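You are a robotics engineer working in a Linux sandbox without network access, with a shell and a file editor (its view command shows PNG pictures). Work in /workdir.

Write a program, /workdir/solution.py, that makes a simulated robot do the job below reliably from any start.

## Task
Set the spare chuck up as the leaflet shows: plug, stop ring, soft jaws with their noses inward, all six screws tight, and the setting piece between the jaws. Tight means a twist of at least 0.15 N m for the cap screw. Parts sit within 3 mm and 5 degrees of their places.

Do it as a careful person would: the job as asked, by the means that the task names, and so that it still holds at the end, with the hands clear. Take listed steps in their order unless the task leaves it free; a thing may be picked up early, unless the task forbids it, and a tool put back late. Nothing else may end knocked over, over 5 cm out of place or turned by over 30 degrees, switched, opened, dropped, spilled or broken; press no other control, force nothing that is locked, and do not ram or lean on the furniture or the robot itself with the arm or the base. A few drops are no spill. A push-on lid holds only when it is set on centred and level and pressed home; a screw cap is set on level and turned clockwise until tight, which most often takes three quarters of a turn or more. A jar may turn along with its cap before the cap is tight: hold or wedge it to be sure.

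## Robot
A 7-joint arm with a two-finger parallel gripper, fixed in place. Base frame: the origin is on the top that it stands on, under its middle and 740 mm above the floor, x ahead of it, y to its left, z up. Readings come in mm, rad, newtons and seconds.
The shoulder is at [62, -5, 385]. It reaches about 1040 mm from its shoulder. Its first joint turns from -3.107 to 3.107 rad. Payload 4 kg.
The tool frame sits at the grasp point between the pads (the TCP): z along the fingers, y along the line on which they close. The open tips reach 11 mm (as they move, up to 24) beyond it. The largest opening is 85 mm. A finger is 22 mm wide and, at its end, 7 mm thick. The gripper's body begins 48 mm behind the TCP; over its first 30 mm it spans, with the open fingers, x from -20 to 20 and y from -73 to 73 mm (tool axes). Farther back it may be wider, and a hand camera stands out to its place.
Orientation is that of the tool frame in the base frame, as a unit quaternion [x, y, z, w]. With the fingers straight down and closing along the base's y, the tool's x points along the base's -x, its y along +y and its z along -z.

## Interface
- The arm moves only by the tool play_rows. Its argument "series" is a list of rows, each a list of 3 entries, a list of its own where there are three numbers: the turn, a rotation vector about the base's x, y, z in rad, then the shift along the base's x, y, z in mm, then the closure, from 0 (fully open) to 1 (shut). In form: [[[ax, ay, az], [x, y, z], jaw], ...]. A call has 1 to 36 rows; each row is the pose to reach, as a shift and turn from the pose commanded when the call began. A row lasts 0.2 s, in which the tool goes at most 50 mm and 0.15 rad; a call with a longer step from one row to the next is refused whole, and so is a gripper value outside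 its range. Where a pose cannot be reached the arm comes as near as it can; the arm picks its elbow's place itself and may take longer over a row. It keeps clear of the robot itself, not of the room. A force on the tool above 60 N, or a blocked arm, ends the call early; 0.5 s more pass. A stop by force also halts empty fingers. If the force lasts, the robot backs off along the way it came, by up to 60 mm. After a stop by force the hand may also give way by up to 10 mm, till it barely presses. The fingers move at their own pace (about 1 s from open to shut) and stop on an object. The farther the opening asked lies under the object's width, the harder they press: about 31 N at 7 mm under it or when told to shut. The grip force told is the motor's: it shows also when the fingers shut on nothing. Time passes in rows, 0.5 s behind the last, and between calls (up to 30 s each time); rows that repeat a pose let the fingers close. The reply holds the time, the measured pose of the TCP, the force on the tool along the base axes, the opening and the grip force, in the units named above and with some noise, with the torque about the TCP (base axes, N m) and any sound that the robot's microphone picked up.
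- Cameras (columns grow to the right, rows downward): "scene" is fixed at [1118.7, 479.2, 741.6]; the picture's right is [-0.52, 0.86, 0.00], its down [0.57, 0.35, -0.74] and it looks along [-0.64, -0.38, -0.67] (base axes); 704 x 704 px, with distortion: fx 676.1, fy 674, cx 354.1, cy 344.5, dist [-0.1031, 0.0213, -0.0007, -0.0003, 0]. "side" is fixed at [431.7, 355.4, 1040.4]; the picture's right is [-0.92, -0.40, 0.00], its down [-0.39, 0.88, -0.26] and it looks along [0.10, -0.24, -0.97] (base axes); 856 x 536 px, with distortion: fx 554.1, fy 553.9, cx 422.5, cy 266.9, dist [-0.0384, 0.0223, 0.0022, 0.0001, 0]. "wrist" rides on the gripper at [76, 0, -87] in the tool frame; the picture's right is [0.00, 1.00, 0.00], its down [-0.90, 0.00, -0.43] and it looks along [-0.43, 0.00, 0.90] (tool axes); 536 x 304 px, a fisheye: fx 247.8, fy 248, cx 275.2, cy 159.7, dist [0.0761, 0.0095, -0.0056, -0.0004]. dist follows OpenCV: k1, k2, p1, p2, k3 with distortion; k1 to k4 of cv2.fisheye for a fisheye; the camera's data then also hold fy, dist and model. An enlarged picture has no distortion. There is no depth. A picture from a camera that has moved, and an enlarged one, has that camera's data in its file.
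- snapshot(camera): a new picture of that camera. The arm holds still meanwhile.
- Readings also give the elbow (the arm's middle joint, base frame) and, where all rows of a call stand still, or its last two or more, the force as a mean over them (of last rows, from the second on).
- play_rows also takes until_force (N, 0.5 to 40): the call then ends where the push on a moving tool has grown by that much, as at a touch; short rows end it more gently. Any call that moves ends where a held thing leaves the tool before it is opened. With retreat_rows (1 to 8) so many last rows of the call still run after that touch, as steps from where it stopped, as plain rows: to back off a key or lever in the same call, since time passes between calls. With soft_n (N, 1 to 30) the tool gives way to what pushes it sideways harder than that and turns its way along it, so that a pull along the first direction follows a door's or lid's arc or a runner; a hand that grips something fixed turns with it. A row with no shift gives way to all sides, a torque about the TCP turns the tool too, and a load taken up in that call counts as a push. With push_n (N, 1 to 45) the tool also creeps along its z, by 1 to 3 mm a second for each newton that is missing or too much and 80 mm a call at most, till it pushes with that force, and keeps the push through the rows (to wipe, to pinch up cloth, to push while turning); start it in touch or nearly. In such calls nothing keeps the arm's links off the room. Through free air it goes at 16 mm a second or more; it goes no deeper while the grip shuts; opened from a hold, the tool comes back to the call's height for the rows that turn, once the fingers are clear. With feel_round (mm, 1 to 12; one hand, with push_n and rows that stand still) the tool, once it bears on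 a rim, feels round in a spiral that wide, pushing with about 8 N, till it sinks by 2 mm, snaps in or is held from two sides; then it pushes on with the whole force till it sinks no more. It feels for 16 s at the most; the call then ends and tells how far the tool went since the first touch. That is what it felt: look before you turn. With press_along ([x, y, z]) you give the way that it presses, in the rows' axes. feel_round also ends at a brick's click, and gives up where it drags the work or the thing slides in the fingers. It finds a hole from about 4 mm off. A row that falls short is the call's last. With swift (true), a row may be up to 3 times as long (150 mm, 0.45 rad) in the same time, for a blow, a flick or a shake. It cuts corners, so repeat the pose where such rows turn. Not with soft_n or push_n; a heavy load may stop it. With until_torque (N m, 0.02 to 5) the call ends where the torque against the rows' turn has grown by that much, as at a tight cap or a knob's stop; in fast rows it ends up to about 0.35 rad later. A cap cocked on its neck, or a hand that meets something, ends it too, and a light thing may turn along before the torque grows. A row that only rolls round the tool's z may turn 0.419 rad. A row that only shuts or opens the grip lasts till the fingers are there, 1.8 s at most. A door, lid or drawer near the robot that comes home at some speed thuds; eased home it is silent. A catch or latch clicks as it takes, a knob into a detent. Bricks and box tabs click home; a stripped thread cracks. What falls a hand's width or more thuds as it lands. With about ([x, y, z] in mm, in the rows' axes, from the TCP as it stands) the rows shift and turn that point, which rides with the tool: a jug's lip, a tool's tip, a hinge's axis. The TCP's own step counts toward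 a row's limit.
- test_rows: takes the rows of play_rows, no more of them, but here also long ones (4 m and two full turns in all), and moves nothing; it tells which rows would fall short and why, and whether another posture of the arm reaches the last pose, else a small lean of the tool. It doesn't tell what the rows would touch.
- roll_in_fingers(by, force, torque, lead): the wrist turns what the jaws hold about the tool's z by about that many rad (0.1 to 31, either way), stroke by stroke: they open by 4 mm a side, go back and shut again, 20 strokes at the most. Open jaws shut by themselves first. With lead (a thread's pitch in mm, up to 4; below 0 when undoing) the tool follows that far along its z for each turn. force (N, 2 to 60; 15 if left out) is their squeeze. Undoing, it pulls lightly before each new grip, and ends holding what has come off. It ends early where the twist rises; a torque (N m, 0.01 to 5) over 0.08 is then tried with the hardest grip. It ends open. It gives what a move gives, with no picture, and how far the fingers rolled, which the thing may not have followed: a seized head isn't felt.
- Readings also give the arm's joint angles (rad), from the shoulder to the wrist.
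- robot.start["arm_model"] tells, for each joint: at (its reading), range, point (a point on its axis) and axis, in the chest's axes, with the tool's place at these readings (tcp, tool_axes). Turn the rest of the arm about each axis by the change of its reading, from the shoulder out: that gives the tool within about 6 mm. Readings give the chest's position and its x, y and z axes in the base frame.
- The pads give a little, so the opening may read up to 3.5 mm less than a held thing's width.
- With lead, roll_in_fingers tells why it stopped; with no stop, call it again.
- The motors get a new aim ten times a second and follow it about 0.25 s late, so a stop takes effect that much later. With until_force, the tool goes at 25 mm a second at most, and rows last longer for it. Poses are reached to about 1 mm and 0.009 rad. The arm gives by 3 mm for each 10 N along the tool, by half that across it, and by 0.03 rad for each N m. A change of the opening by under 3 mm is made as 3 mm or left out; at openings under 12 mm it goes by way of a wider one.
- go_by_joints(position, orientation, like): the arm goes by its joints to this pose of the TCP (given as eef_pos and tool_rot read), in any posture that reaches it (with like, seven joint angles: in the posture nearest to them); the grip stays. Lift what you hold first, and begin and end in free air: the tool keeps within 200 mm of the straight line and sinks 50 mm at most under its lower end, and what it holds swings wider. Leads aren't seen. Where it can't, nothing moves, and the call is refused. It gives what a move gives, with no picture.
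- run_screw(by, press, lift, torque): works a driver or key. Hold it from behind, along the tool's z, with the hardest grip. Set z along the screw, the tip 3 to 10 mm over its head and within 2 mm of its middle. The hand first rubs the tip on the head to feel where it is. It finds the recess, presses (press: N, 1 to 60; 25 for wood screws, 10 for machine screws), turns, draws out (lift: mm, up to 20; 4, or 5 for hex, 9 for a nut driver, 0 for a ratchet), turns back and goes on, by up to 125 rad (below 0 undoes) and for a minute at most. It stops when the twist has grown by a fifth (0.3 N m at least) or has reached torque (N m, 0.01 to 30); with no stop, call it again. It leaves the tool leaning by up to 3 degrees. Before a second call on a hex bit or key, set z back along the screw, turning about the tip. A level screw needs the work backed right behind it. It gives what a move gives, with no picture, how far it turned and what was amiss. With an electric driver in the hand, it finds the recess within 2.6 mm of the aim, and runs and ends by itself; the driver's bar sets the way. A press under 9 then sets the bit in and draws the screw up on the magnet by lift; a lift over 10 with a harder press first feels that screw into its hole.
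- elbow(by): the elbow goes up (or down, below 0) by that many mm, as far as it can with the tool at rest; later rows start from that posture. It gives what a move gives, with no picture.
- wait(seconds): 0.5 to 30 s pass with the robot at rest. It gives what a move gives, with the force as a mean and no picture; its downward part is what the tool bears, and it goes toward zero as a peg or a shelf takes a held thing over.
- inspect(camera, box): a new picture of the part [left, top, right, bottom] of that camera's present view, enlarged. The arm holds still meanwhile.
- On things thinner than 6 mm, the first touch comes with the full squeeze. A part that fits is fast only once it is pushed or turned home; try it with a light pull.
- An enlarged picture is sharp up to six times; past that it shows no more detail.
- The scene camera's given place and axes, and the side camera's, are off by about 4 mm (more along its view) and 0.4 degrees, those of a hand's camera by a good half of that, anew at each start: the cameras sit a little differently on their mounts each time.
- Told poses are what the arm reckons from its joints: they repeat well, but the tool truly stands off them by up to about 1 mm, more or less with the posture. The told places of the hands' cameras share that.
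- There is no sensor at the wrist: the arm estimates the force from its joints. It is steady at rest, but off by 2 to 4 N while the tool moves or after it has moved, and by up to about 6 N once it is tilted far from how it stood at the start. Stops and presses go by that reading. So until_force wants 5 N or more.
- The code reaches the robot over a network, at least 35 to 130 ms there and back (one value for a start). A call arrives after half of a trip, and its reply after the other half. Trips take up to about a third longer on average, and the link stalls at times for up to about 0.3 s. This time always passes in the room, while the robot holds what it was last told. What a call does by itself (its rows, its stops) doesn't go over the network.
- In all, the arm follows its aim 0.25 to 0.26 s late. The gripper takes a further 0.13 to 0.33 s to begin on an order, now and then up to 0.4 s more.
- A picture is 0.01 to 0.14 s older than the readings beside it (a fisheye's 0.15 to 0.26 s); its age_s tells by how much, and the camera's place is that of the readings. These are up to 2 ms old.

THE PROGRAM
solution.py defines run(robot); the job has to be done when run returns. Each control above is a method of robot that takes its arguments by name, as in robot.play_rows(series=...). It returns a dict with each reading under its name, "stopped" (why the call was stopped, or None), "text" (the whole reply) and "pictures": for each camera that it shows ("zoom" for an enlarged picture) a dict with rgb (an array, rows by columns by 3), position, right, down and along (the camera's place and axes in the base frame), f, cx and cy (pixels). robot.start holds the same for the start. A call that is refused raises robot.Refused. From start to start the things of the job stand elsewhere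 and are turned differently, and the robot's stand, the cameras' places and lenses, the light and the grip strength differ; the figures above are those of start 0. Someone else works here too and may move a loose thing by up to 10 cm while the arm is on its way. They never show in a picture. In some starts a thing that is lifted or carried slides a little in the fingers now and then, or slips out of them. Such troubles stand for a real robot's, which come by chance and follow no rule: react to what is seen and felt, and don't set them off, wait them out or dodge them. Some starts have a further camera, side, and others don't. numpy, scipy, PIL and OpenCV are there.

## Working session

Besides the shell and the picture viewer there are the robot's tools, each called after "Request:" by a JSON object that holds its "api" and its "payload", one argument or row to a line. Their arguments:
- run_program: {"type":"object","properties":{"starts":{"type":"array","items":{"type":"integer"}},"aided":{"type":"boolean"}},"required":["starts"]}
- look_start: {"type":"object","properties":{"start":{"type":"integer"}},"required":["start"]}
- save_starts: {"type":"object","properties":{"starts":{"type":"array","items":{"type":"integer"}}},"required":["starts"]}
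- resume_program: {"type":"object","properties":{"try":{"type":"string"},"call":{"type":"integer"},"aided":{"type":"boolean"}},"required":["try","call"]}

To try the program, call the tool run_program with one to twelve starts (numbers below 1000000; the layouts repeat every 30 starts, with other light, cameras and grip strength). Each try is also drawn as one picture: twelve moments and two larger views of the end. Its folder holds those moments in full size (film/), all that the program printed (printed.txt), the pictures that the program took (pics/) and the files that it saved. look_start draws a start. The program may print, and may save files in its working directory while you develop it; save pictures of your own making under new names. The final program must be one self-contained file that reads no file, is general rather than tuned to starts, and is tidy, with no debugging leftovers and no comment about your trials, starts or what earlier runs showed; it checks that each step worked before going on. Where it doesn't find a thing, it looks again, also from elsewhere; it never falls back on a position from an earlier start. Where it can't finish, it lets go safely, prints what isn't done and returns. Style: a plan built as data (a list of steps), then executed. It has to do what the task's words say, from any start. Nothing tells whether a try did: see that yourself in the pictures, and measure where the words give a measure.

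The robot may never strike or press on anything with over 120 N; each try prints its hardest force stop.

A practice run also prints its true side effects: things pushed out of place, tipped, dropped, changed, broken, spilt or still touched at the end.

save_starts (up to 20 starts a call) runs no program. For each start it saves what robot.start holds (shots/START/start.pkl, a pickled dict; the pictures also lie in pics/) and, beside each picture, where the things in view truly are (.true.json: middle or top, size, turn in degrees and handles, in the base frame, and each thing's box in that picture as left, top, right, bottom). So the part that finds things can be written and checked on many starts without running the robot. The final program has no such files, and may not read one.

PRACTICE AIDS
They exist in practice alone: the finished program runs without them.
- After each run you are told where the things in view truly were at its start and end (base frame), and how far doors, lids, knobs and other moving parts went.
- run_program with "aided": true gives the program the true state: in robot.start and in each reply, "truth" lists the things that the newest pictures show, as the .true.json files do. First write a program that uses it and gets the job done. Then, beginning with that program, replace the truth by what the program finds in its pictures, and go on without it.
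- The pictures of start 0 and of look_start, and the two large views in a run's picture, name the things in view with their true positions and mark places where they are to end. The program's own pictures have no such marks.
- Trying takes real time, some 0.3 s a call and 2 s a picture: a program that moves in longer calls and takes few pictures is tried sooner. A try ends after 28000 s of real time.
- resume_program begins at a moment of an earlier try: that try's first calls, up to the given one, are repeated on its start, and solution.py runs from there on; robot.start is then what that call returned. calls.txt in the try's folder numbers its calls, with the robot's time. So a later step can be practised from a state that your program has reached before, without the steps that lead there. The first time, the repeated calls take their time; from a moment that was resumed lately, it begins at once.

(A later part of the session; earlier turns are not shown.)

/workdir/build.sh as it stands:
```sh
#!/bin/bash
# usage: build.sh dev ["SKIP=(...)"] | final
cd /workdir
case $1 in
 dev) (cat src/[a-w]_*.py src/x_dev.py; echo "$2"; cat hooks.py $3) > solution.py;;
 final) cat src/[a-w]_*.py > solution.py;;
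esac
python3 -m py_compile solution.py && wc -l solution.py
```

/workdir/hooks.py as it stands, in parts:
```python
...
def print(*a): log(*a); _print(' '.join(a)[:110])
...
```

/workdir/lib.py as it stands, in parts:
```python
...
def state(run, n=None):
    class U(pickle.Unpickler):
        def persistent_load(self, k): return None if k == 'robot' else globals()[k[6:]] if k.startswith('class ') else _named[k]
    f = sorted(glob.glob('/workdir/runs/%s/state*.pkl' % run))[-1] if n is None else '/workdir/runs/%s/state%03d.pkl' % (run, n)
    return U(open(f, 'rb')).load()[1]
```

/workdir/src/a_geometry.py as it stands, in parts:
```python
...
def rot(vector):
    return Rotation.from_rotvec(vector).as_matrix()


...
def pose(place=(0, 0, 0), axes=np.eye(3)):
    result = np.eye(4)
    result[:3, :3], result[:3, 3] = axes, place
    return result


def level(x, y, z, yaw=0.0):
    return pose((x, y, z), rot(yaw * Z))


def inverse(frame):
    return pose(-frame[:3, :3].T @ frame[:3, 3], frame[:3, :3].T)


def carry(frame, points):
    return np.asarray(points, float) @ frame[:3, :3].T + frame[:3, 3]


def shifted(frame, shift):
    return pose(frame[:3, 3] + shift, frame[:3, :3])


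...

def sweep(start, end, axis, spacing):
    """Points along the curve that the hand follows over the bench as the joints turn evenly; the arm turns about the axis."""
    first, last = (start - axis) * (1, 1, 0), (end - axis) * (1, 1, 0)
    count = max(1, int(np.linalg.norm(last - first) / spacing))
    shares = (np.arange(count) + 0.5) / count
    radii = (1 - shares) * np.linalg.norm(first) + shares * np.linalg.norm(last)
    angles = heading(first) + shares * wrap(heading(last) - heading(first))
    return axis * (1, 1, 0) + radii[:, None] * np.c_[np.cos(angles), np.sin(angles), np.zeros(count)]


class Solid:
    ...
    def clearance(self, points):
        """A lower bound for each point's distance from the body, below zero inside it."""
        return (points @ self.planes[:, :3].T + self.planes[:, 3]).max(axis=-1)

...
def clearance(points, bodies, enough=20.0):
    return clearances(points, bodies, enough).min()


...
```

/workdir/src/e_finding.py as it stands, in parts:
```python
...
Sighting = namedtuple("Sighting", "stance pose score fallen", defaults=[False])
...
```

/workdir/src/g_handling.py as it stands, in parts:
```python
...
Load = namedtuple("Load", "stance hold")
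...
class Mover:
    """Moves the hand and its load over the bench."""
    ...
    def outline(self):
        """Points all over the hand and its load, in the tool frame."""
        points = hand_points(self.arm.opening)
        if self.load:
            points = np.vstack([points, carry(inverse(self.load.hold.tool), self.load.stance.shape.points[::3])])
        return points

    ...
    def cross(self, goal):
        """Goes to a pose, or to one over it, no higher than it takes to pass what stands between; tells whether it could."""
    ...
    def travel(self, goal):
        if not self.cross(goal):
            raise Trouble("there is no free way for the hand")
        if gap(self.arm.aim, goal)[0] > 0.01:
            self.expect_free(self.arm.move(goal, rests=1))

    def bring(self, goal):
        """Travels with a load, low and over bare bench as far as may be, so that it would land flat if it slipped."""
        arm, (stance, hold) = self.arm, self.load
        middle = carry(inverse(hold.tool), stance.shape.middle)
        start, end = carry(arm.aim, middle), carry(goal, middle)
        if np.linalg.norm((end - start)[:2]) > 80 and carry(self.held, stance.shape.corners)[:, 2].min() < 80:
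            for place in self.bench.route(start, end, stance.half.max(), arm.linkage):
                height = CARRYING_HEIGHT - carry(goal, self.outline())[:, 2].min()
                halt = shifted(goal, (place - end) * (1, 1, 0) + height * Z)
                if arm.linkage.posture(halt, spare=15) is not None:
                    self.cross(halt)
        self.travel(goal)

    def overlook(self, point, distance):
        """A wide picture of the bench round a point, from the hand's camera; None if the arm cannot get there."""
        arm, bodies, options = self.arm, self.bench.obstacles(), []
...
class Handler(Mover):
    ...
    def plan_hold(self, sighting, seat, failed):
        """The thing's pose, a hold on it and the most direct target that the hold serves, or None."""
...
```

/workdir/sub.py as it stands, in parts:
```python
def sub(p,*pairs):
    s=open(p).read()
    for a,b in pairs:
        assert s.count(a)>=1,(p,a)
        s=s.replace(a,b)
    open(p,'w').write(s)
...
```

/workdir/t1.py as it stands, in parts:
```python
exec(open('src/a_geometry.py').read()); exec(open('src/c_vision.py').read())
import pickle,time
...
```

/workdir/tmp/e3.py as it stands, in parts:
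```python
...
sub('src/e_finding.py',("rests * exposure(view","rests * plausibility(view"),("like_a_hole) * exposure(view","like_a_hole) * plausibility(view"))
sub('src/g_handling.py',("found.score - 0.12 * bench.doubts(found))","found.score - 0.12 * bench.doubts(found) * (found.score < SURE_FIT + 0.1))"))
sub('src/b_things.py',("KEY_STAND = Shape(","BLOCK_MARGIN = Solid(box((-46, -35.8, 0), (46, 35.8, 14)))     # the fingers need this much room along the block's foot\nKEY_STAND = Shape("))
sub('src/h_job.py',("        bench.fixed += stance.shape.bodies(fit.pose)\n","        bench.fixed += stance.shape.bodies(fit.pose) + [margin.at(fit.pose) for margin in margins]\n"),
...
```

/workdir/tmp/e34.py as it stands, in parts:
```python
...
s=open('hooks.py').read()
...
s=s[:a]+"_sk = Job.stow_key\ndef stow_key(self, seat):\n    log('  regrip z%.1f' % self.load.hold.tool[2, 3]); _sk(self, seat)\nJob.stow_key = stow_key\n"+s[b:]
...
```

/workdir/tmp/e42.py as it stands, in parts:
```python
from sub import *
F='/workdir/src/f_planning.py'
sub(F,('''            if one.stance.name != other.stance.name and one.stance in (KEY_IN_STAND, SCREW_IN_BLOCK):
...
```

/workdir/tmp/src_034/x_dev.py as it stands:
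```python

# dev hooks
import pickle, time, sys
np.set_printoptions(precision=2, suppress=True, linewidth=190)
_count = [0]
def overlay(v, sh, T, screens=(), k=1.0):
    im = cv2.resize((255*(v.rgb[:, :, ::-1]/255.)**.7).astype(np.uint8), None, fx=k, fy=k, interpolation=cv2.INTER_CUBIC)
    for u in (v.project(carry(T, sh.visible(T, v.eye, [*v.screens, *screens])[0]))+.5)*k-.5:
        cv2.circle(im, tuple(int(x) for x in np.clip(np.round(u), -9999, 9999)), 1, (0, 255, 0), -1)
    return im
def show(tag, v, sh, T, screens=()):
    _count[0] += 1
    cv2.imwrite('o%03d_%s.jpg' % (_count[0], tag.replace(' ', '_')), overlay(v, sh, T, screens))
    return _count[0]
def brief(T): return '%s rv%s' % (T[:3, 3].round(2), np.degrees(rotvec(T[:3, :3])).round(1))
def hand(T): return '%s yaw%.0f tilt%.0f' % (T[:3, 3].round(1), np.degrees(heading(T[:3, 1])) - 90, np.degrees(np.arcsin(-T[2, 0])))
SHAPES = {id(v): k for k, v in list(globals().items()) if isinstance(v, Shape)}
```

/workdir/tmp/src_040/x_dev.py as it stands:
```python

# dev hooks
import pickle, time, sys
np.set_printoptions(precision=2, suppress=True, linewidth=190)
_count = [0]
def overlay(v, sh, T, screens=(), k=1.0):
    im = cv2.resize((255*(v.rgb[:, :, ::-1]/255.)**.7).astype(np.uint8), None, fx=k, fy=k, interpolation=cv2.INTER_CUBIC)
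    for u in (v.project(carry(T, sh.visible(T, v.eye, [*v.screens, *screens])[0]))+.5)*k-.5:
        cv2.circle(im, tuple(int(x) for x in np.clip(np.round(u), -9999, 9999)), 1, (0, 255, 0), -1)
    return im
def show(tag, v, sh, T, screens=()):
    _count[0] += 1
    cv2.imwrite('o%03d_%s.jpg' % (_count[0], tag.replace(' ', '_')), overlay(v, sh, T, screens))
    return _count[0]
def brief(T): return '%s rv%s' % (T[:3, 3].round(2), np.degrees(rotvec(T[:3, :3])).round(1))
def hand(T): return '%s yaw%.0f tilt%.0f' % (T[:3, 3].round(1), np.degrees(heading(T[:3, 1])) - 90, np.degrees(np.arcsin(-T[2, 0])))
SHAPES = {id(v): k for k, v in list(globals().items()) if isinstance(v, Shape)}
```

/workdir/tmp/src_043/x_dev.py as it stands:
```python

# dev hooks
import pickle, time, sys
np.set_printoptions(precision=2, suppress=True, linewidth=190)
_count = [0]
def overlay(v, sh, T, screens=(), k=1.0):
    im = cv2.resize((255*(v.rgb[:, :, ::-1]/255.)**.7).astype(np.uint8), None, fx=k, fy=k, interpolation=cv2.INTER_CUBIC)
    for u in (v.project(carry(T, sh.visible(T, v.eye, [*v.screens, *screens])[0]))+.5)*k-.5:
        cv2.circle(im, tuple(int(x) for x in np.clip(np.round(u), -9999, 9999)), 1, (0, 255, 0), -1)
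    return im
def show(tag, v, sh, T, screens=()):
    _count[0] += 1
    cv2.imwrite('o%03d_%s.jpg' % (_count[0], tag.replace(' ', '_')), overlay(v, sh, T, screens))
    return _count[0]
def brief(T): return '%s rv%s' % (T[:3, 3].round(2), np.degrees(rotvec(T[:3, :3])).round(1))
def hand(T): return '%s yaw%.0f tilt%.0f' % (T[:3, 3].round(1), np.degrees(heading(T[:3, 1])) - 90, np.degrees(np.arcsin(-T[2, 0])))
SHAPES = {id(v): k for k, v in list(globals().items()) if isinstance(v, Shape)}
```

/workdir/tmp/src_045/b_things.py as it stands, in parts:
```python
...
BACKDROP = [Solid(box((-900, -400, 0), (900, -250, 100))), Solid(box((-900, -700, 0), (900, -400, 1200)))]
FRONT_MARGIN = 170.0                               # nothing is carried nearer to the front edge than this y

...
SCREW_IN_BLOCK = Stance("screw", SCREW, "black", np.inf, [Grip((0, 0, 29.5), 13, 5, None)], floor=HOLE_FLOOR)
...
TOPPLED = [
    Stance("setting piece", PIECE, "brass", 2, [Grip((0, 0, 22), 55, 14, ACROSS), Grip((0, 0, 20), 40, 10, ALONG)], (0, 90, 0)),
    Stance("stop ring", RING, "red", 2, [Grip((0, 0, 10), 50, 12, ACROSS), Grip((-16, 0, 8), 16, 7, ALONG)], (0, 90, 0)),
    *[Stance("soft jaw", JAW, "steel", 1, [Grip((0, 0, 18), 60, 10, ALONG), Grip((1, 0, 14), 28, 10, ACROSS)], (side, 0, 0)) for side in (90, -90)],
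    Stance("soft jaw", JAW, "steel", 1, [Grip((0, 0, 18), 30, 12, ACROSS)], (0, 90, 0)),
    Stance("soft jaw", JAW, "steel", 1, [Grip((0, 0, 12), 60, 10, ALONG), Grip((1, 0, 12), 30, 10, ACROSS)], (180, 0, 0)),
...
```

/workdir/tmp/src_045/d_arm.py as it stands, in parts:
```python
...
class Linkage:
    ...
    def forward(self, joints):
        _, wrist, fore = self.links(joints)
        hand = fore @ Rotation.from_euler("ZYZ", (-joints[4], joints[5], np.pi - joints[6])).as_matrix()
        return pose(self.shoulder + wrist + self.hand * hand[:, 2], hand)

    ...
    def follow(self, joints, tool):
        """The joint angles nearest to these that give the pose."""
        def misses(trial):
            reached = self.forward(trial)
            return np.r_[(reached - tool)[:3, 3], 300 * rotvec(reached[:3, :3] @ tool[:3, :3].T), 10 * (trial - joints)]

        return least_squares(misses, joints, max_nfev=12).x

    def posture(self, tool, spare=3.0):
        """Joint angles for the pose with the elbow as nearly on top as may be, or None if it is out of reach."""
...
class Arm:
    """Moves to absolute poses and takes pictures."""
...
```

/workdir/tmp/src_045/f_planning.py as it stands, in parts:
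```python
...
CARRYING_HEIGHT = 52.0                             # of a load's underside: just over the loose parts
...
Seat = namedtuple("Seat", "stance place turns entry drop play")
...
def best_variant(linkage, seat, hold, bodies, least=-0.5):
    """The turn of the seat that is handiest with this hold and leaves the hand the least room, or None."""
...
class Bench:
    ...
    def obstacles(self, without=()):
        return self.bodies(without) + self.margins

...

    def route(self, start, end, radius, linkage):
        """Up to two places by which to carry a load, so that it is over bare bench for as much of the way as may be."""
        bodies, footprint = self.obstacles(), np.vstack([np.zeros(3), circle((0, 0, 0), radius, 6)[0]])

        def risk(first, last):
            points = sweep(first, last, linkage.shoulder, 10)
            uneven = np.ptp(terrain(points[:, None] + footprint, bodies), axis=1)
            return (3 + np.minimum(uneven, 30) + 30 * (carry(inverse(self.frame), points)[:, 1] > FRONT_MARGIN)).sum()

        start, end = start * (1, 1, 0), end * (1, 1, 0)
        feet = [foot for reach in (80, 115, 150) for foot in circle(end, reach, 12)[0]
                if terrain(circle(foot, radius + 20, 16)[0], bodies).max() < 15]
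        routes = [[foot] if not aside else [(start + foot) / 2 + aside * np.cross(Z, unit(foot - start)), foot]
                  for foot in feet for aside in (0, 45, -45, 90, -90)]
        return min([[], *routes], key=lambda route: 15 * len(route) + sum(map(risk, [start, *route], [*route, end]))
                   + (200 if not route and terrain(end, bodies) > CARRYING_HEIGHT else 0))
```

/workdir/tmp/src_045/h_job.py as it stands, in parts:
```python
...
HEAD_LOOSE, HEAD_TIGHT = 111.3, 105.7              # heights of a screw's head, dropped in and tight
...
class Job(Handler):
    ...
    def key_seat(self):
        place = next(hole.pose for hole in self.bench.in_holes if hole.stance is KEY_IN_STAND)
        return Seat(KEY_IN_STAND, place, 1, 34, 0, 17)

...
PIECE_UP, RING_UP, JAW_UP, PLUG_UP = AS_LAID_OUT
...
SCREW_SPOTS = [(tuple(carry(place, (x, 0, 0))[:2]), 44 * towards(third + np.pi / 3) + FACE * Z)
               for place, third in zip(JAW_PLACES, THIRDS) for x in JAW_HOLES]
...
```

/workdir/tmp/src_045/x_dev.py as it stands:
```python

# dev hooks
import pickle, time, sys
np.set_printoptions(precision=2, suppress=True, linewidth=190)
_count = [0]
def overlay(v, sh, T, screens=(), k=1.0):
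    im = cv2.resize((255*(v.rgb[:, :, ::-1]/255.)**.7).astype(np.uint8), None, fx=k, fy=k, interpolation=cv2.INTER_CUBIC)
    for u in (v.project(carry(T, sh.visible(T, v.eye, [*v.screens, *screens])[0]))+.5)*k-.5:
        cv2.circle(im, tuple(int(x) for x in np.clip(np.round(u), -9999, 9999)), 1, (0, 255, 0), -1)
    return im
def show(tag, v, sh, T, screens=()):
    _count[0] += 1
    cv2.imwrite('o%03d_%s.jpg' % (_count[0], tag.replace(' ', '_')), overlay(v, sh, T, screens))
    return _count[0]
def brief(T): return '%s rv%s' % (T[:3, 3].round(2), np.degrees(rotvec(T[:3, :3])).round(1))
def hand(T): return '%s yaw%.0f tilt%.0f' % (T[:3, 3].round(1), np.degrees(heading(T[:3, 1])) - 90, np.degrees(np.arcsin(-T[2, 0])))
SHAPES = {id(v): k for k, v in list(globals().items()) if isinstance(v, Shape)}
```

```bash
cd /workdir && cp -r src tmp/src_047 && PYTHONPATH=$PYTHONPATH:/workdir python3 - <<'E'
from sub import sub, cut
sub('src/g_handling.py',
('''        start, end = carry(arm.aim, middle), carry(goal, middle)
        if np.linalg.norm((end - start)[:2]) > 80 and carry(self.held, stance.shape.corners)[:, 2].min() < 80:
            for place in self.bench.route(start, end, stance.half.max(), arm.linkage):
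                height = CARRYING_HEIGHT - carry(goal, self.outline())[:, 2].min()
                halt = shifted(goal, (place - end) * (1, 1, 0) + height * Z)
                if arm.linkage.posture(halt, spare=15) is not None:
                    self.cross(halt)
        self.travel(goal)
''', '''        start, end = carry(arm.aim, middle), carry(goal, middle)
        if np.linalg.norm((end - start)[:2]) > 80 and carry(self.held, stance.shape.corners)[:, 2].min() < 80:
            tallness = np.ptp(carry(goal @ inverse(hold.tool), stance.shape.corners)[:, 2])
            for place in self.bench.route(start, end, stance.half.max(), tallness, arm.linkage):
                halt = self.skimming(shifted(goal, (place - end) * (1, 1, 0)))
                if arm.linkage.posture(halt, spare=15) is not None:
                    self.tilt_in_stages(halt)
                    self.cross(halt)
        self.tilt_in_stages(goal)
        self.travel(goal)
'''),
('''    def bring(self, goal):''', '''    def skimming(self, tool):
        """The pose over or under this one at which the hand and its load are at carrying height."""
        return shifted(tool, (CARRYING_HEIGHT - carry(tool, self.outline())[:, 2].min()) * Z)

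    def tilt_in_stages(self, goal):
        """Goes most of the way to a pose in low stages, if one sweep of the joints would sag and so would have to be made high up."""
        linkage, points = self.arm.linkage, self.outline()
        joints = linkage.posture(goal)
        if joints is not None:
            stages = [linkage.forward(stage) for stage in np.linspace(self.arm.joints, joints, 5)]
            lows = [carry(tool, points)[:, 2].min() for tool in stages]
            for tool in stages[1:-1] if min(lows) < min(lows[0], lows[-1]) - 30 else ():
                self.cross(self.skimming(tool))

    def bring(self, goal):'''))
sub('src/f_planning.py',
('def route(self, start, end, radius, linkage):', 'def route(self, start, end, radius, tallness, linkage):'),
("            return (3 + np.minimum(uneven, 30) + 30 * (carry(inverse(self.frame), points)[:, 1] > FRONT_MARGIN)).sum()",
 "            near_edge = carry(inverse(self.frame), points)[:, 1] + tallness / 2 > FRONT_MARGIN\n            return (3 + np.minimum(uneven, 30) + 30 * near_edge).sum()"))
sub('src/b_things.py', ("FRONT_MARGIN = 170.0                               # nothing is carried nearer to the front edge than this y",
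 "FRONT_MARGIN = 185.0                               # beyond this y, a thing that topples may go over the front edge"))
E
cat > tmp/c2.py <<'E'
exec(open('/workdir/lib.py').read())
import warnings; warnings.simplefilter('ignore')
trace=[]
def swing_to(self,goal,joints):
    for q in np.linspace(self.joints,joints,12): trace.append(self.linkage.forward(q))
    self.aim=self.tool=goal; self.joints=joints; calls[0]+=1
def move(self,*goals,**k):
    for g in goals:
        trace.append(g); self.joints=self.linkage.follow(self.joints,g); self.aim=self.tool=g
    calls[0]+=1
Arm.swing_to,Arm.move=swing_to,move
calls=[0]
staged=Mover.tilt_in_stages
def trial(run,n,s,seat):
    out=[]
    job=state(run,n); plan=job.plan_hold(s,seat(job),[])
    if plan is None: return None
    for mode in (0,1):
        Mover.tilt_in_stages=staged if mode else (lambda *a:None)
        job=state(run,n); arm=job.arm; L=arm.linkage
        place,hold,target=plan
        tool=shifted(place@hold.tool,40*Z); arm.aim=arm.tool=tool; arm.joints=L.posture(tool); arm.opening=hold.width
        job.load=Load(s.stance,hold); job.astray=None
        pl=best_variant(L,target,hold,job.bench.obstacles()); goal=shifted(pl,(target.entry+13)*Z)@hold.tool
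        trace.clear(); calls[0]=0; trace.append(tool)
        try: job.bring(goal)
        except Trouble as t: out.append(str(t)); continue
        c=np.array([carry(t@inverse(hold.tool),s.stance.shape.centre) for t in trace])
        out.append('maxz %3d len %4d front %3d calls %d'%(c[:,2].max(),np.linalg.norm(np.diff(c,axis=0),axis=1).sum(),carry(inverse(job.bench.frame),c)[:,1].max(),calls[0]))
    return out
rng=np.random.default_rng(1)
print(trial('047_start413',240,Sighting(TOPPLED[10],pose((622.64,192.19,4),rot(np.radians([64.8,-70.6,-74.4]))),2,True),lambda j:j.key_seat._replace(turns=24)))
job=state('047_start413',240)
for k in range(24):
    st=[TOPPLED[10],TOPPLED[9],TOPPLED[2]][k%3]
    while True:
        p=carry(job.bench.frame,(rng.uniform(-250,330),rng.uniform(-120,200),0)); pl=level(*p,rng.uniform(0,6.28))@st.rest
        if clearance(carry(pl,st.shape.points),job.bench.obstacles())>10: break
    seat={'key':lambda j:j.key_seat._replace(turns=24),'screw':lambda j:Seat(SCREW_IN_BLOCK,j.chuck@level(*SCREW_SPOTS[0][0],HEAD_LOOSE-33+40),24,29,7,3),'soft jaw':lambda j:Seat(JAW_UP,j.chuck@level(0,0,130),1,3,0,2)}[st.name]
    print(st.name,p.round()[:2],trial('047_start413',240,Sighting(st,pl,2,True),seat),flush=True)
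E
time python3 tmp/c2.py
```

```text
['maxz 324 len  788 front 209 calls 3', 'maxz 197 len  580 front 233 calls 7']
key [564. 175.] ['maxz 222 len  545 front 161 calls 3', 'maxz 222 len  545 front 161 calls 3']
screw [819. -27.] ['maxz 168 len  626 front   0 calls 3', 'maxz  87 len  476 front   0 calls 7']
soft jaw [749.   4.] ['maxz 142 len  412 front  13 calls 3', 'maxz 109 len  325 front  13 calls 8']
key [825. 105.] ['maxz  78 len  207 front 147 calls 3', 'maxz  78 len  207 front 147 calls 3']
screw [718.  69.] ['maxz  57 len   78 front  81 calls 3', 'maxz  57 len   78 front  81 calls 3']
soft jaw [291.  38.] ['maxz 114 len  781 front 169 calls 5', 'maxz 123 len  785 front 167 calls 9']
key [726. -66.] ['maxz 222 len  572 front -38 calls 3', 'maxz 164 len  490 front -38 calls 8']
screw [ 380. -105.] ['maxz 118 len  629 front -39 calls 5', 'maxz 118 len  629 front -39 calls 5']
soft jaw [767. 153.] ['maxz  66 len  108 front 159 calls 3', 'maxz  66 len  108 front 159 calls 3']
key [685. 139.] ['maxz  60 len  119 front 154 calls 3', 'maxz  60 len  119 front 154 calls 3']
screw [393.  74.] ['maxz 105 len  492 front 154 calls 5', 'maxz 105 len  492 front 154 calls 5']
soft jaw [828. -78.] ['maxz  66 len  147 front -36 calls 3', 'maxz  66 len  147 front -36 calls 3']
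key [787.   8.] ['maxz 324 len 1051 front  59 calls 5', 'maxz 324 len 1420 front 122 calls 10']
screw [747. 156.] ['maxz 146 len  362 front 162 calls 3', 'maxz  90 len  318 front 162 calls 7']
soft jaw [ 752. -107.] ['maxz 142 len  405 front -87 calls 3', 'maxz  94 len  454 front -87 calls 7']
key [670. -71.] ['maxz 108 len  179 front -26 calls 3', 'maxz 108 len  179 front -26 calls 3']
screw [688.  81.] ['maxz 168 len  828 front 305 calls 3', 'maxz  88 len  627 front 289 calls 7']
soft jaw [771.  75.] ['maxz 142 len  344 front  99 calls 3', 'maxz  91 len  379 front 131 calls 6']
key [847. -49.] ['maxz 108 len  321 front -24 calls 3', 'maxz 108 len  321 front -24 calls 3']
screw [674. -87.] ['maxz  57 len   95 front -41 calls 3', 'maxz  57 len   95 front -41 calls 3']
soft jaw [607. 140.] ['maxz 114 len  247 front 155 calls 3', 'maxz 114 len  247 front 155 calls 3']
key [831. 121.] ['maxz 274 len  970 front 119 calls 3', 'maxz 295 len 1117 front 118 calls 6']
screw [708.  63.] ['maxz  57 len   84 front  70 calls 3', 'maxz  57 len   84 front  70 calls 3']
soft jaw [668.  32.] ['maxz  66 len   81 front  43 calls 3', 'maxz  66 len   81 front  43 calls 3']
real	1m19.637s
user	1m16.333s
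sys	0m0.138s
```

```bash
cd /workdir && PYTHONPATH=$PYTHONPATH:/workdir python3 - <<'E'
from sub import sub, cut
import re
s=open('src/g_handling.py').read()
a=s.index('    def tilt_in_stages'); b=s.index('    def bring(self')
s=s[:a]+'''    def turn_in_stages(self, goal):
        """Carries a load most of the way to a pose in low stages, if one sweep of the joints would make it sag or swing wide."""
        arm, (stance, hold), joints = self.arm, self.load, self.arm.linkage.posture(goal)
        if joints is None:
            return
        tools = [arm.linkage.forward(stage) for stage in np.linspace(arm.joints, joints, 5)]
        lows = [carry(tool, self.outline())[:, 2].min() for tool in tools]
        middles = np.array([carry(tool @ inverse(hold.tool), stance.shape.middle) for tool in tools]) * (1, 1, 0)
        strays = middles[1:-1] - sweep(middles[0], middles[-1], arm.linkage.shoulder, (0.25, 0.5, 0.75))
        if min(lows) < min(lows[0], lows[-1]) - 30 or np.linalg.norm(strays, axis=1).max() > 70:
            for tool, stray in zip(tools[1:-1], strays):
                self.cross(self.skimming(shifted(tool, -stray)))

'''+s[b:]
s=s.replace('tilt_in_stages','turn_in_stages')
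open('src/g_handling.py','w').write(s)
sub('src/a_geometry.py',('def sweep(start, end, axis, spacing):','def sweep(start, end, axis, shares):'),
('''    first, last = (start - axis) * (1, 1, 0), (end - axis) * (1, 1, 0)
    count = max(1, int(np.linalg.norm(last - first) / spacing))
    shares = (np.arange(count) + 0.5) / count
''','''    first, last, shares = (start - axis) * (1, 1, 0), (end - axis) * (1, 1, 0), np.asarray(shares)
'''),('np.zeros(count)]','np.zeros(len(shares))]'))
sub('src/f_planning.py',('''            points = sweep(first, last, linkage.shoulder, 10)
''','''            count = max(1, int(np.linalg.norm(last - first) / 10))
            points = sweep(first, last, linkage.shoulder, (np.arange(count) + 0.5) / count)
'''))
E
grep -n 'sweep(' src/*.py; sed -i 's/tilt_in_stages/turn_in_stages/g' tmp/c2.py; time python3 tmp/c2.py
```

```text
src/a_geometry.py:142:def sweep(start, end, axis, shares):
src/f_planning.py:303:            points = sweep(first, last, linkage.shoulder, (np.arange(count) + 0.5) / count)
src/g_handling.py:117:        strays = middles[1:-1] - sweep(middles[0], middles[-1], arm.linkage.shoulder, (0.25, 0.5, 0.75))
['maxz 324 len  788 front 209 calls 3', 'maxz 197 len  589 front 268 calls 6']
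key [564. 175.] ['maxz 222 len  545 front 161 calls 3', 'maxz 169 len  461 front 161 calls 4']
screw [819. -27.] ['maxz 168 len  626 front   0 calls 3', 'maxz  87 len  263 front   4 calls 7']
soft jaw [749.   4.] ['maxz 142 len  412 front  13 calls 3', 'maxz  87 len  127 front  13 calls 6']
key [825. 105.] ['maxz  78 len  207 front 147 calls 3', 'maxz  78 len  207 front 147 calls 3']
screw [718.  69.] ['maxz  57 len   78 front  81 calls 3', 'maxz  57 len   78 front  81 calls 3']
soft jaw [291.  38.] ['maxz 114 len  781 front 169 calls 5', 'maxz 153 len  666 front 140 calls 10']
key [726. -66.] ['maxz 222 len  572 front -38 calls 3', 'maxz 178 len  506 front -38 calls 7']
screw [ 380. -105.] ['maxz 118 len  629 front -39 calls 5', 'maxz 140 len  545 front -39 calls 9']
soft jaw [767. 153.] ['maxz  66 len  108 front 159 calls 3', 'maxz  66 len  108 front 159 calls 3']
key [685. 139.] ['maxz  60 len  119 front 154 calls 3', 'maxz  60 len  119 front 154 calls 3']
screw [393.  74.] ['maxz 105 len  492 front 154 calls 5', 'maxz 105 len  492 front 154 calls 5']
soft jaw [828. -78.] ['maxz  66 len  147 front -36 calls 3', 'maxz  66 len  147 front -36 calls 3']
key [787.   8.] ['maxz 324 len 1051 front  59 calls 5', 'maxz 324 len 1230 front  59 calls 9']
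screw [747. 156.] ['maxz 146 len  362 front 162 calls 3', 'maxz  81 len  329 front 193 calls 6']
soft jaw [ 752. -107.] ['maxz 142 len  405 front -87 calls 3', 'maxz  98 len  423 front -11 calls 7']
key [670. -71.] ['maxz 108 len  179 front -26 calls 3', 'maxz 108 len  179 front -26 calls 3']
screw [688.  81.] ['maxz 168 len  828 front 305 calls 3', 'maxz  97 len  407 front 133 calls 7']
soft jaw [771.  75.] ['maxz 142 len  344 front  99 calls 3', 'maxz  91 len  322 front 102 calls 6']
key [847. -49.] ['maxz 108 len  321 front -24 calls 3', 'maxz 108 len  321 front -24 calls 3']
screw [674. -87.] ['maxz  57 len   95 front -41 calls 3', 'maxz  57 len   95 front -41 calls 3']
soft jaw [607. 140.] ['maxz 114 len  247 front 155 calls 3', 'maxz 114 len  247 front 155 calls 3']
key [831. 121.] ['maxz 274 len  970 front 119 calls 3', 'maxz 164 len  696 front 118 calls 8']
screw [708.  63.] ['maxz  57 len   84 front  70 calls 3', 'maxz  57 len   84 front  70 calls 3']
soft jaw [668.  32.] ['maxz  66 len   81 front  43 calls 3', 'maxz  66 len   81 front  43 calls 3']
real	1m16.998s
user	1m14.409s
sys	0m0.169s
```

```bash
cd /workdir && python3 - <<'E'
s=open('tmp/c2.py').read()
s=s.replace("    self.aim=self.tool=goal; self.joints=joints; calls[0]+=1","    self.aim=self.tool=goal; self.joints=joints; calls[0]+=1; print('   swing',hand(goal),joints.round(2))")
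s=s.replace("    calls[0]+=1\nArm","    calls[0]+=1; print('   move',hand(g),self.joints.round(2))\nArm")
s=s.replace("trace.clear();","print(' start',hand(tool),arm.joints.round(2)); trace.clear();")
s=s.replace("    print(st.name,p.round()","    if k in (5,7,12): print(st.name,p.round()")
open('tmp/c3.py','w').write(s)
E
python3 tmp/c3.py
```

```text
 start [516.1 201.4  60.2] yaw-185 tilt-38 [ 0.69  0.98 -0.    2.18 -0.75 -0.68 -0.02]
   move [516.1 201.4 250. ] yaw-185 tilt-38 [ 0.6   0.45 -0.11  2.17 -1.57 -0.5   0.93]
   swing [316.  -59.9 337.6] yaw75 tilt49 [-0.97  0.35  0.    2.09 -0.62  1.39 -0.52]
   move [316.  -59.9 160.6] yaw75 tilt49 [-1.    0.81 -0.05  2.2  -0.76  0.93 -0.16]
 start [516.1 201.4  60.2] yaw-185 tilt-38 [ 0.69  0.98 -0.    2.18 -0.75 -0.68 -0.02]
   move [516.1 201.4 120. ] yaw-185 tilt-38 [ 0.74  0.81  0.07  2.21 -0.86 -0.54  0.1 ]
   swing [484.4 128.6 156. ] yaw-211 tilt-16 [ 0.45  0.6   0.    2.06  0.65  0.37 -1.59]
   move [484.4 128.6 184. ] yaw-211 tilt-16 [ 0.41  0.54 -0.06  2.04  0.6   0.45 -1.52]
   swing [445.2  58.  214.4] yaw-236 tilt5 [ 0.07  0.47  0.    1.97 -0.15  0.73 -0.94]
   swing [390.3  -8.1 174.5] yaw-261 tilt27 [-0.41  0.6  -0.    2.08 -0.59  0.8  -0.52]
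   swing [316.  -59.9 160.6] yaw75 tilt49 [-0.97  0.81 -0.    2.2  -0.78  0.95 -0.13]
['maxz 324 len  788 front 209 calls 3', 'maxz 197 len  589 front 268 calls 6']
 start [293.6  47.1  66.4] yaw-105 tilt38 [0.69 0.97 0.   2.12 0.59 0.71 0.05]
   move [293.6  47.1 126.4] yaw-105 tilt38 [ 0.66  0.8  -0.04  2.14  0.53  0.85  0.13]
   swing [454.2 116.6 123.9] yaw-90 tilt-52 [-0.52  1.   -0.29  1.96 -0.92  0.79  2.74]
   swing [640.7 120.3 123.9] yaw-90 tilt-52 [-0.21  1.17  0.    1.26 -0.97  1.21  2.38]
   swing [698.2  20.7  93.9] yaw-90 tilt-52 [-0.34  1.39 -0.    0.76 -0.85  1.45  2.23]
   move [698.2  20.7  36.7] yaw-90 tilt-52 [-0.34  1.51 -0.    0.68 -0.85  1.42  2.25]
 start [293.6  47.1  66.4] yaw-105 tilt38 [0.69 0.97 0.   2.12 0.59 0.71 0.05]
   move [293.6  47.1  78.4] yaw-105 tilt38 [ 0.68  0.93 -0.01  2.12  0.58  0.74  0.07]
   swing [341.4  60.8  88.6] yaw-107 tilt24 [ 0.35  0.96 -0.    1.79  0.15  1.03  0.92]
   move [341.4  60.8 136.6] yaw-107 tilt24 [ 0.35  0.85 -0.    1.79  0.14  1.13  0.93]
   swing [384.7  75.2 141.6] yaw-95 tilt-3 [ 0.07  0.92 -0.    1.6  -0.17  1.28  1.5 ]
   move [384.7  75.2 169.6] yaw-95 tilt-3 [ 0.07  0.87  0.    1.6  -0.17  1.34  1.49]
   swing [422.1  92.8 165.7] yaw-83 tilt-32 [-0.16  0.89 -0.    1.67 -0.53  1.25  2.03]
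   swing [454.2 116.6 123.9] yaw-90 tilt-52 [-0.52  1.   -0.29  1.96 -0.92  0.79  2.74]
   swing [640.7 120.3 123.9] yaw-90 tilt-52 [-0.21  1.17  0.    1.26 -0.97  1.21  2.38]
   swing [698.2  20.7  93.9] yaw-90 tilt-52 [-0.34  1.39 -0.    0.76 -0.85  1.45  2.23]
   move [698.2  20.7  36.7] yaw-90 tilt-52 [-0.34  1.51 -0.    0.68 -0.85  1.42  2.25]
soft jaw [291.  38.] ['maxz 114 len  781 front 169 calls 5', 'maxz 153 len  666 front 140 calls 10']
 start [ 391.3 -118.7   68.6] yaw-232 tilt30 [-0.52  0.98  0.    1.7  -0.24  0.96 -0.21]
   move [ 391.3 -118.7  128.5] yaw-232 tilt30 [-0.51  0.86  0.01  1.71 -0.23  1.08 -0.24]
   swing [ 503.6 -149.4  136.6] yaw90 tilt-54 [ 0.22  0.99  0.    1.82  1.14  1.05 -2.76]
   swing [ 641.5 -126.4  106.6] yaw90 tilt-54 [ 0.21  1.22 -0.    1.24  1.    1.22 -2.42]
   swing [699.  -26.8  88.6] yaw90 tilt-54 [ 0.34  1.42  0.    0.74  0.88  1.46 -2.24]
   move [699.  -26.8  49.6] yaw90 tilt-54 [ 0.34  1.5   0.    0.68  0.88  1.45 -2.25]
 start [ 391.3 -118.7   68.6] yaw-232 tilt30 [-0.52  0.98  0.    1.7  -0.24  0.96 -0.21]
   move [ 391.3 -118.7  128.5] yaw-232 tilt30 [-0.51  0.86  0.01  1.71 -0.23  1.08 -0.24]
   swing [ 428.6 -125.7  130.5] yaw-239 tilt18 [-0.28  0.96  0.    1.45  0.07  1.3  -0.87]
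   move [ 428.6 -125.7  158.5] yaw-239 tilt18 [-0.28  0.91 -0.    1.44  0.07  1.35 -0.87]
   swing [ 460.1 -130.9  162.6] yaw-257 tilt-8 [-0.06  0.97 -0.    1.37  0.35  1.41 -1.39]
   swing [ 484.7 -137.5  137.8] yaw88 tilt-36 [ 0.11  1.02  0.    1.51  0.67  1.25 -1.98]
   swing [ 503.6 -149.4  136.6] yaw90 tilt-54 [ 0.22  0.99  0.    1.82  1.14  1.05 -2.76]
   swing [ 641.5 -126.4  106.6] yaw90 tilt-54 [ 0.21  1.22 -0.    1.24  1.    1.22 -2.42]
   swing [699.  -26.8  88.6] yaw90 tilt-54 [ 0.34  1.42  0.    0.74  0.88  1.46 -2.24]
   move [699.  -26.8  49.6] yaw90 tilt-54 [ 0.34  1.5   0.    0.68  0.88  1.45 -2.25]
screw [ 380. -105.] ['maxz 118 len  629 front -39 calls 5', 'maxz 140 len  545 front -39 calls 9']
 start [761.4  49.7  60. ] yaw-58 tilt38 [0.34 1.26 0.   1.03 0.88 0.9  1.21]
   move [761.4  49.7  90. ] yaw-58 tilt38 [ 0.33  1.21 -0.01  1.05  0.87  0.92  1.24]
   swing [ 611.2 -144.3  177.6] yaw-255 tilt-49 [ 0.16  0.9   0.    1.68  1.21  0.93 -2.42]
   move [ 611.2 -144.3  337.6] yaw-255 tilt-49 [ 0.12  0.62 -0.08  1.59  1.04  1.13 -2.05]
   swing [319.8  58.6 337.6] yaw-255 tilt-49 [ 0.96  0.35  0.    2.09  0.63  1.38 -2.61]
   swing [315.9 -39.3 160.6] yaw-255 tilt-49 [ 0.3   0.93 -0.64  2.45  1.25  1.28  2.8 ]
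 start [761.4  49.7  60. ] yaw-58 tilt38 [0.34 1.26 0.   1.03 0.88 0.9  1.21]
   move [761.4  49.7  90. ] yaw-58 tilt38 [ 0.33  1.21 -0.01  1.05  0.87  0.92  1.24]
   swing [ 611.2 -144.3  177.6] yaw-255 tilt-49 [ 0.16  0.9   0.    1.68  1.21  0.93 -2.42]
   swing [ 564.6 -178.   164. ] yaw-248 tilt-13 [-0.21  0.76 -0.    1.6   0.34  0.75 -1.22]
   swing [ 497.2 -191.8  131.1] yaw-249 tilt-1 [-0.5   0.71 -0.    1.89 -0.31  0.43 -0.44]
   move [ 497.2 -191.8  149.1] yaw-249 tilt-1 [-0.49  0.67  0.01  1.88 -0.3   0.48 -0.45]
   swing [ 425.4 -178.   163.2] yaw-251 tilt-17 [-0.44  0.52  0.    2.41 -0.07 -0.23 -0.78]
   move [ 425.4 -178.   323.2] yaw-251 tilt-17 [-0.42  0.08  0.03  2.19  0.03  0.43 -0.87]
   swing [319.8  58.6 337.6] yaw-255 tilt-49 [ 0.96  0.35  0.    2.09  0.63  1.38 -2.61]
   swing [315.9 -39.3 160.6] yaw-255 tilt-49 [ 0.3   0.93 -0.64  2.45  1.25  1.28  2.8 ]
key [787.   8.] ['maxz 324 len 1051 front  59 calls 5', 'maxz 324 len 1230 front  59 calls 9']
```

```bash
cd /workdir && awk '/== set soft jaw 3/{f=1} /== put in screw 1/{f=0} f' runs/047_start419/log.txt | cut -c1-160 | grep -v 'peaks\|^    #\|level_fit' | head -100; grep '^==' runs/047_start419/log.txt
```

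```text
== set soft jaw 3, nose inward  (call 89, t 155, wall 220)
  plan JAW_UP w30 [   2.5 -670.8   29.4] yaw74 tilt-0 -> JAW_UP [ -68. -520.   79.] drop0 cpu0.0
  o034 examine JAW q0.84 at [   2.   -671.05   -0.15] rv[-0.   0.  76.8] d[-0.23  0.66  0.  ] dr[-0.   0.   2.4] 
  plan JAW_UP w30 [   2.2 -670.1   29.4] yaw77 tilt-0 -> JAW_UP [ -68. -520.   79.] drop0 cpu0.0
Trying to set soft jaw 3, nose inward: the soft jaw slipped out of the fingers.
== set soft jaw 3, nose inward  (call 100, t 181, wall 242)
  plan JAW_UP w30 [ -98.  -665.8   29.4] yaw-210 tilt-0 -> JAW_UP [ -68. -520.   79.] drop0 cpu0.0
  o037 examine JAW q0.85 at [ -97.86 -666.44   -0.15] rv[ -0.    0.  150.3] d[-0.72 -0.17  0.  ] dr[-0.  -0.  -0.1] 
  plan JAW_UP w30 [ -98.7 -665.9   29.4] yaw-210 tilt-0 -> JAW_UP [ -68. -520.   79.] drop0 cpu0.0
Trying to set soft jaw 3, nose inward: the soft jaw slipped out of the fingers.
== set soft jaw 3, nose inward  (call 114, t 201, wall 264)
  plan TOPPLED2 w60 [-100.8 -673.7   26.4] yaw61 tilt-38 -> JAW_UP [ -91. -700.   -0.] drop6 cpu0.4
  o040 examine JAW q0.69 at [-112.43 -694.13   14.85] rv[ 28.8 110.9 110.9] d[-0.02  0.42  0.  ] dr[-0.  0.  0.] 
  o042 leaning_fit JAW q0.78 at [ -99.07 -670.02   14.65] rv[ -28.3 -108.6  112.9] d[-0.29  0.09  0.34] dr[155.3 -86.6   0.1] TOPPLED3<-TOPPLED2 1.88 cpu0.6
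  plan TOPPLED2 w60 [-100.8 -673.3   26.4] yaw61 tilt-38 -> JAW_UP [ -91. -700.   -0.] drop6 cpu0.4
Trying to set soft jaw 3, nose inward: the fingers did not get hold of the soft jaw.
== set soft jaw 3, nose inward  (call 124, t 220, wall 287)
  plan TOPPLED2 w60 [-104.  -679.1   23.5] yaw61 tilt0 -> TOPPLED2 [ -80. -710.   15.] drop0 cpu0.2
  o045 examine JAW q0.76 at [-112.56 -693.87   14.85] rv[ 28.8 111.  111. ] d[0.16 0.97 0.  ] dr[-0.   0.   0.1] 
  plan TOPPLED3 w60 [-107.7 -685.1   23.5] yaw61 tilt-0 -> TOPPLED3 [ -80. -710.   15.] drop0 cpu0.8
  o047 check_hold JAW q0.93 at [ -79.95 -710.34   28.14] rv[-84.  -37.   37.3] d[-0.32  0.17 -0.09] dr[0.1 0.3 0.1] 
  plan TOPPLED3 w60 [ -98.1 -693.7   26.4] yaw-42 tilt38 -> JAW_UP [ -91. -700.   -0.] drop0 cpu0.1
  o048 examine JAW q0.89 at [ -80.47 -709.97   14.85] rv[-84.4 -37.1  37.1] d[-0.03 -0.15  0.  ] dr[-0.   0.  -0.4] 
  plan TOPPLED3 w60 [ -98.1 -693.8   26.4] yaw-43 tilt38 -> JAW_UP [ -91. -700.   -0.] drop0 cpu0.2
  o049 check_hold JAW q0.89 at [ -91.37 -700.03   12.17] rv[   0.3   -0.1 -149.8] d[-0.63  0.18 -0.05] dr[0.4 0.1 0. ] 
  plan JAW_UP w30 [ -91.6 -700.9   29.4] yaw30 tilt-0 -> JAW_UP [ -68. -520.   79.] drop0 cpu0.0
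  o050 examine JAW q0.92 at [ -90.32 -700.59   -0.15] rv[  -0.    -0.  -149.9] d[ 0.43 -0.23 -0.  ] dr[-0.   0.   0.1] 
  plan JAW_UP w30 [ -91.2 -701.1   29.4] yaw30 tilt-0 -> JAW_UP [ -68. -520.   79.] drop0 cpu0.0
  o051 check_hold JAW q0.95 at [ -68.04 -519.69   94.87] rv[  0.6   0.2 179.7] d[-0.65  0.26 -0.02] dr[0.1 0.3 0. ] 
  o052 confirm JAW q0.93 at [ -68.67 -520.21   79.12] rv[  0.4   0.5 179.8] d[-0.11  0.12  0.19] dr[-0.1  0.3 -0.2] gap 0.3
== measure the chuck  (call 0, t 0, wall 0)
== measure the screw block  (call 12, t 26, wall 38)
== measure the key's stand  (call 16, t 31, wall 51)
== find the parts  (call 20, t 36, wall 69)
== make sure of the plug  (call 20, t 36, wall 81)
== make sure of the stop ring  (call 20, t 36, wall 81)
== make sure of the soft jaw  (call 20, t 36, wall 81)
== make sure of the setting piece  (call 20, t 36, wall 81)
== put the plug in the bore  (call 20, t 36, wall 81)
== put the stop ring on the plug  (call 36, t 72, wall 120)
== set soft jaw 1, nose inward  (call 54, t 107, wall 156)
== set soft jaw 2, nose inward  (call 71, t 130, wall 186)
== set soft jaw 3, nose inward  (call 89, t 155, wall 220)
== set soft jaw 3, nose inward  (call 100, t 181, wall 242)
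== set soft jaw 3, nose inward  (call 114, t 201, wall 264)
== set soft jaw 3, nose inward  (call 124, t 220, wall 287)
== put in screw 1  (call 178, t 320, wall 410)
== put in screw 2  (call 198, t 349, wall 444)
== put in screw 3  (call 216, t 374, wall 472)
== put in screw 4  (call 234, t 399, wall 503)
== put in screw 5  (call 251, t 421, wall 529)
== put in screw 6  (call 267, t 443, wall 554)
== take the key  (call 286, t 468, wall 586)
== tighten screw 1  (call 299, t 495, wall 617)
== tighten screw 2  (call 398, t 744, wall 872)
== tighten screw 3  (call 447, t 902, wall 1027)
== tighten screw 4  (call 584, t 1199, wall 1324)
== tighten screw 5  (call 641, t 1376, wall 1493)
== tighten screw 6  (call 737, t 1622, wall 1733)
== put the key back in its stand  (call 806, t 1816, wall 1928)
== put the setting piece between the jaws  (call 813, t 1831, wall 1944)
== take the hand clear  (call 832, t 1860, wall 1979)
```

```bash
cd /workdir && ./build.sh dev && wc -l solution.py && python -c "import ast;ast.parse(open('solution.py').read());print('ok')" && diff -r tmp/src_047 src | head -150
```

```text
2356 solution.py
2356 solution.py
ok
diff -r tmp/src_047/a_geometry.py src/a_geometry.py
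142c142
< def sweep(start, end, axis, spacing):
---
> def sweep(start, end, axis, shares):
144,146c144
<     first, last = (start - axis) * (1, 1, 0), (end - axis) * (1, 1, 0)
<     count = max(1, int(np.linalg.norm(last - first) / spacing))
<     shares = (np.arange(count) + 0.5) / count
---
>     first, last, shares = (start - axis) * (1, 1, 0), (end - axis) * (1, 1, 0), np.asarray(shares)
149c147
<     return axis * (1, 1, 0) + radii[:, None] * np.c_[np.cos(angles), np.sin(angles), np.zeros(count)]
---
>     return axis * (1, 1, 0) + radii[:, None] * np.c_[np.cos(angles), np.sin(angles), np.zeros(len(shares))]
diff -r tmp/src_047/b_things.py src/b_things.py
51c51
< FRONT_MARGIN = 170.0                               # nothing is carried nearer to the front edge than this y
---
> FRONT_MARGIN = 185.0                               # beyond this y, a thing that topples may go over the front edge
diff -r tmp/src_047/f_planning.py src/f_planning.py
297c297
<     def route(self, start, end, radius, linkage):
---
>     def route(self, start, end, radius, tallness, linkage):
302c302,303
<             points = sweep(first, last, linkage.shoulder, 10)
---
>             count = max(1, int(np.linalg.norm(last - first) / 10))
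>             points = sweep(first, last, linkage.shoulder, (np.arange(count) + 0.5) / count)
304c305,306
<             return (3 + np.minimum(uneven, 30) + 30 * (carry(inverse(self.frame), points)[:, 1] > FRONT_MARGIN)).sum()
---
>             near_edge = carry(inverse(self.frame), points)[:, 1] + tallness / 2 > FRONT_MARGIN
>             return (3 + np.minimum(uneven, 30) + 30 * near_edge).sum()
diff -r tmp/src_047/g_handling.py src/g_handling.py
104a105,121
>     def skimming(self, tool):
>         """The pose over or under this one at which the hand and its load are at carrying height."""
>         return shifted(tool, (CARRYING_HEIGHT - carry(tool, self.outline())[:, 2].min()) * Z)
> 
>     def turn_in_stages(self, goal):
>         """Carries a load most of the way to a pose in low stages, if one sweep of the joints would make it sag or swing wide."""
>         arm, (stance, hold), joints = self.arm, self.load, self.arm.linkage.posture(goal)
>         if joints is None:
>             return
>         tools = [arm.linkage.forward(stage) for stage in np.linspace(arm.joints, joints, 5)]
>         lows = [carry(tool, self.outline())[:, 2].min() for tool in tools]
>         middles = np.array([carry(tool @ inverse(hold.tool), stance.shape.middle) for tool in tools]) * (1, 1, 0)
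>         strays = middles[1:-1] - sweep(middles[0], middles[-1], arm.linkage.shoulder, (0.25, 0.5, 0.75))
>         if min(lows) < min(lows[0], lows[-1]) - 30 or np.linalg.norm(strays, axis=1).max() > 70:
>             for tool, stray in zip(tools[1:-1], strays):
>                 self.cross(self.skimming(shifted(tool, -stray)))
> 
111,113c128,130
<             for place in self.bench.route(start, end, stance.half.max(), arm.linkage):
<                 height = CARRYING_HEIGHT - carry(goal, self.outline())[:, 2].min()
<                 halt = shifted(goal, (place - end) * (1, 1, 0) + height * Z)
---
>             tallness = np.ptp(carry(goal @ inverse(hold.tool), stance.shape.corners)[:, 2])
>             for place in self.bench.route(start, end, stance.half.max(), tallness, arm.linkage):
>                 halt = self.skimming(shifted(goal, (place - end) * (1, 1, 0)))
114a132
>                     self.turn_in_stages(halt)
115a134
>         self.turn_in_stages(goal)
```

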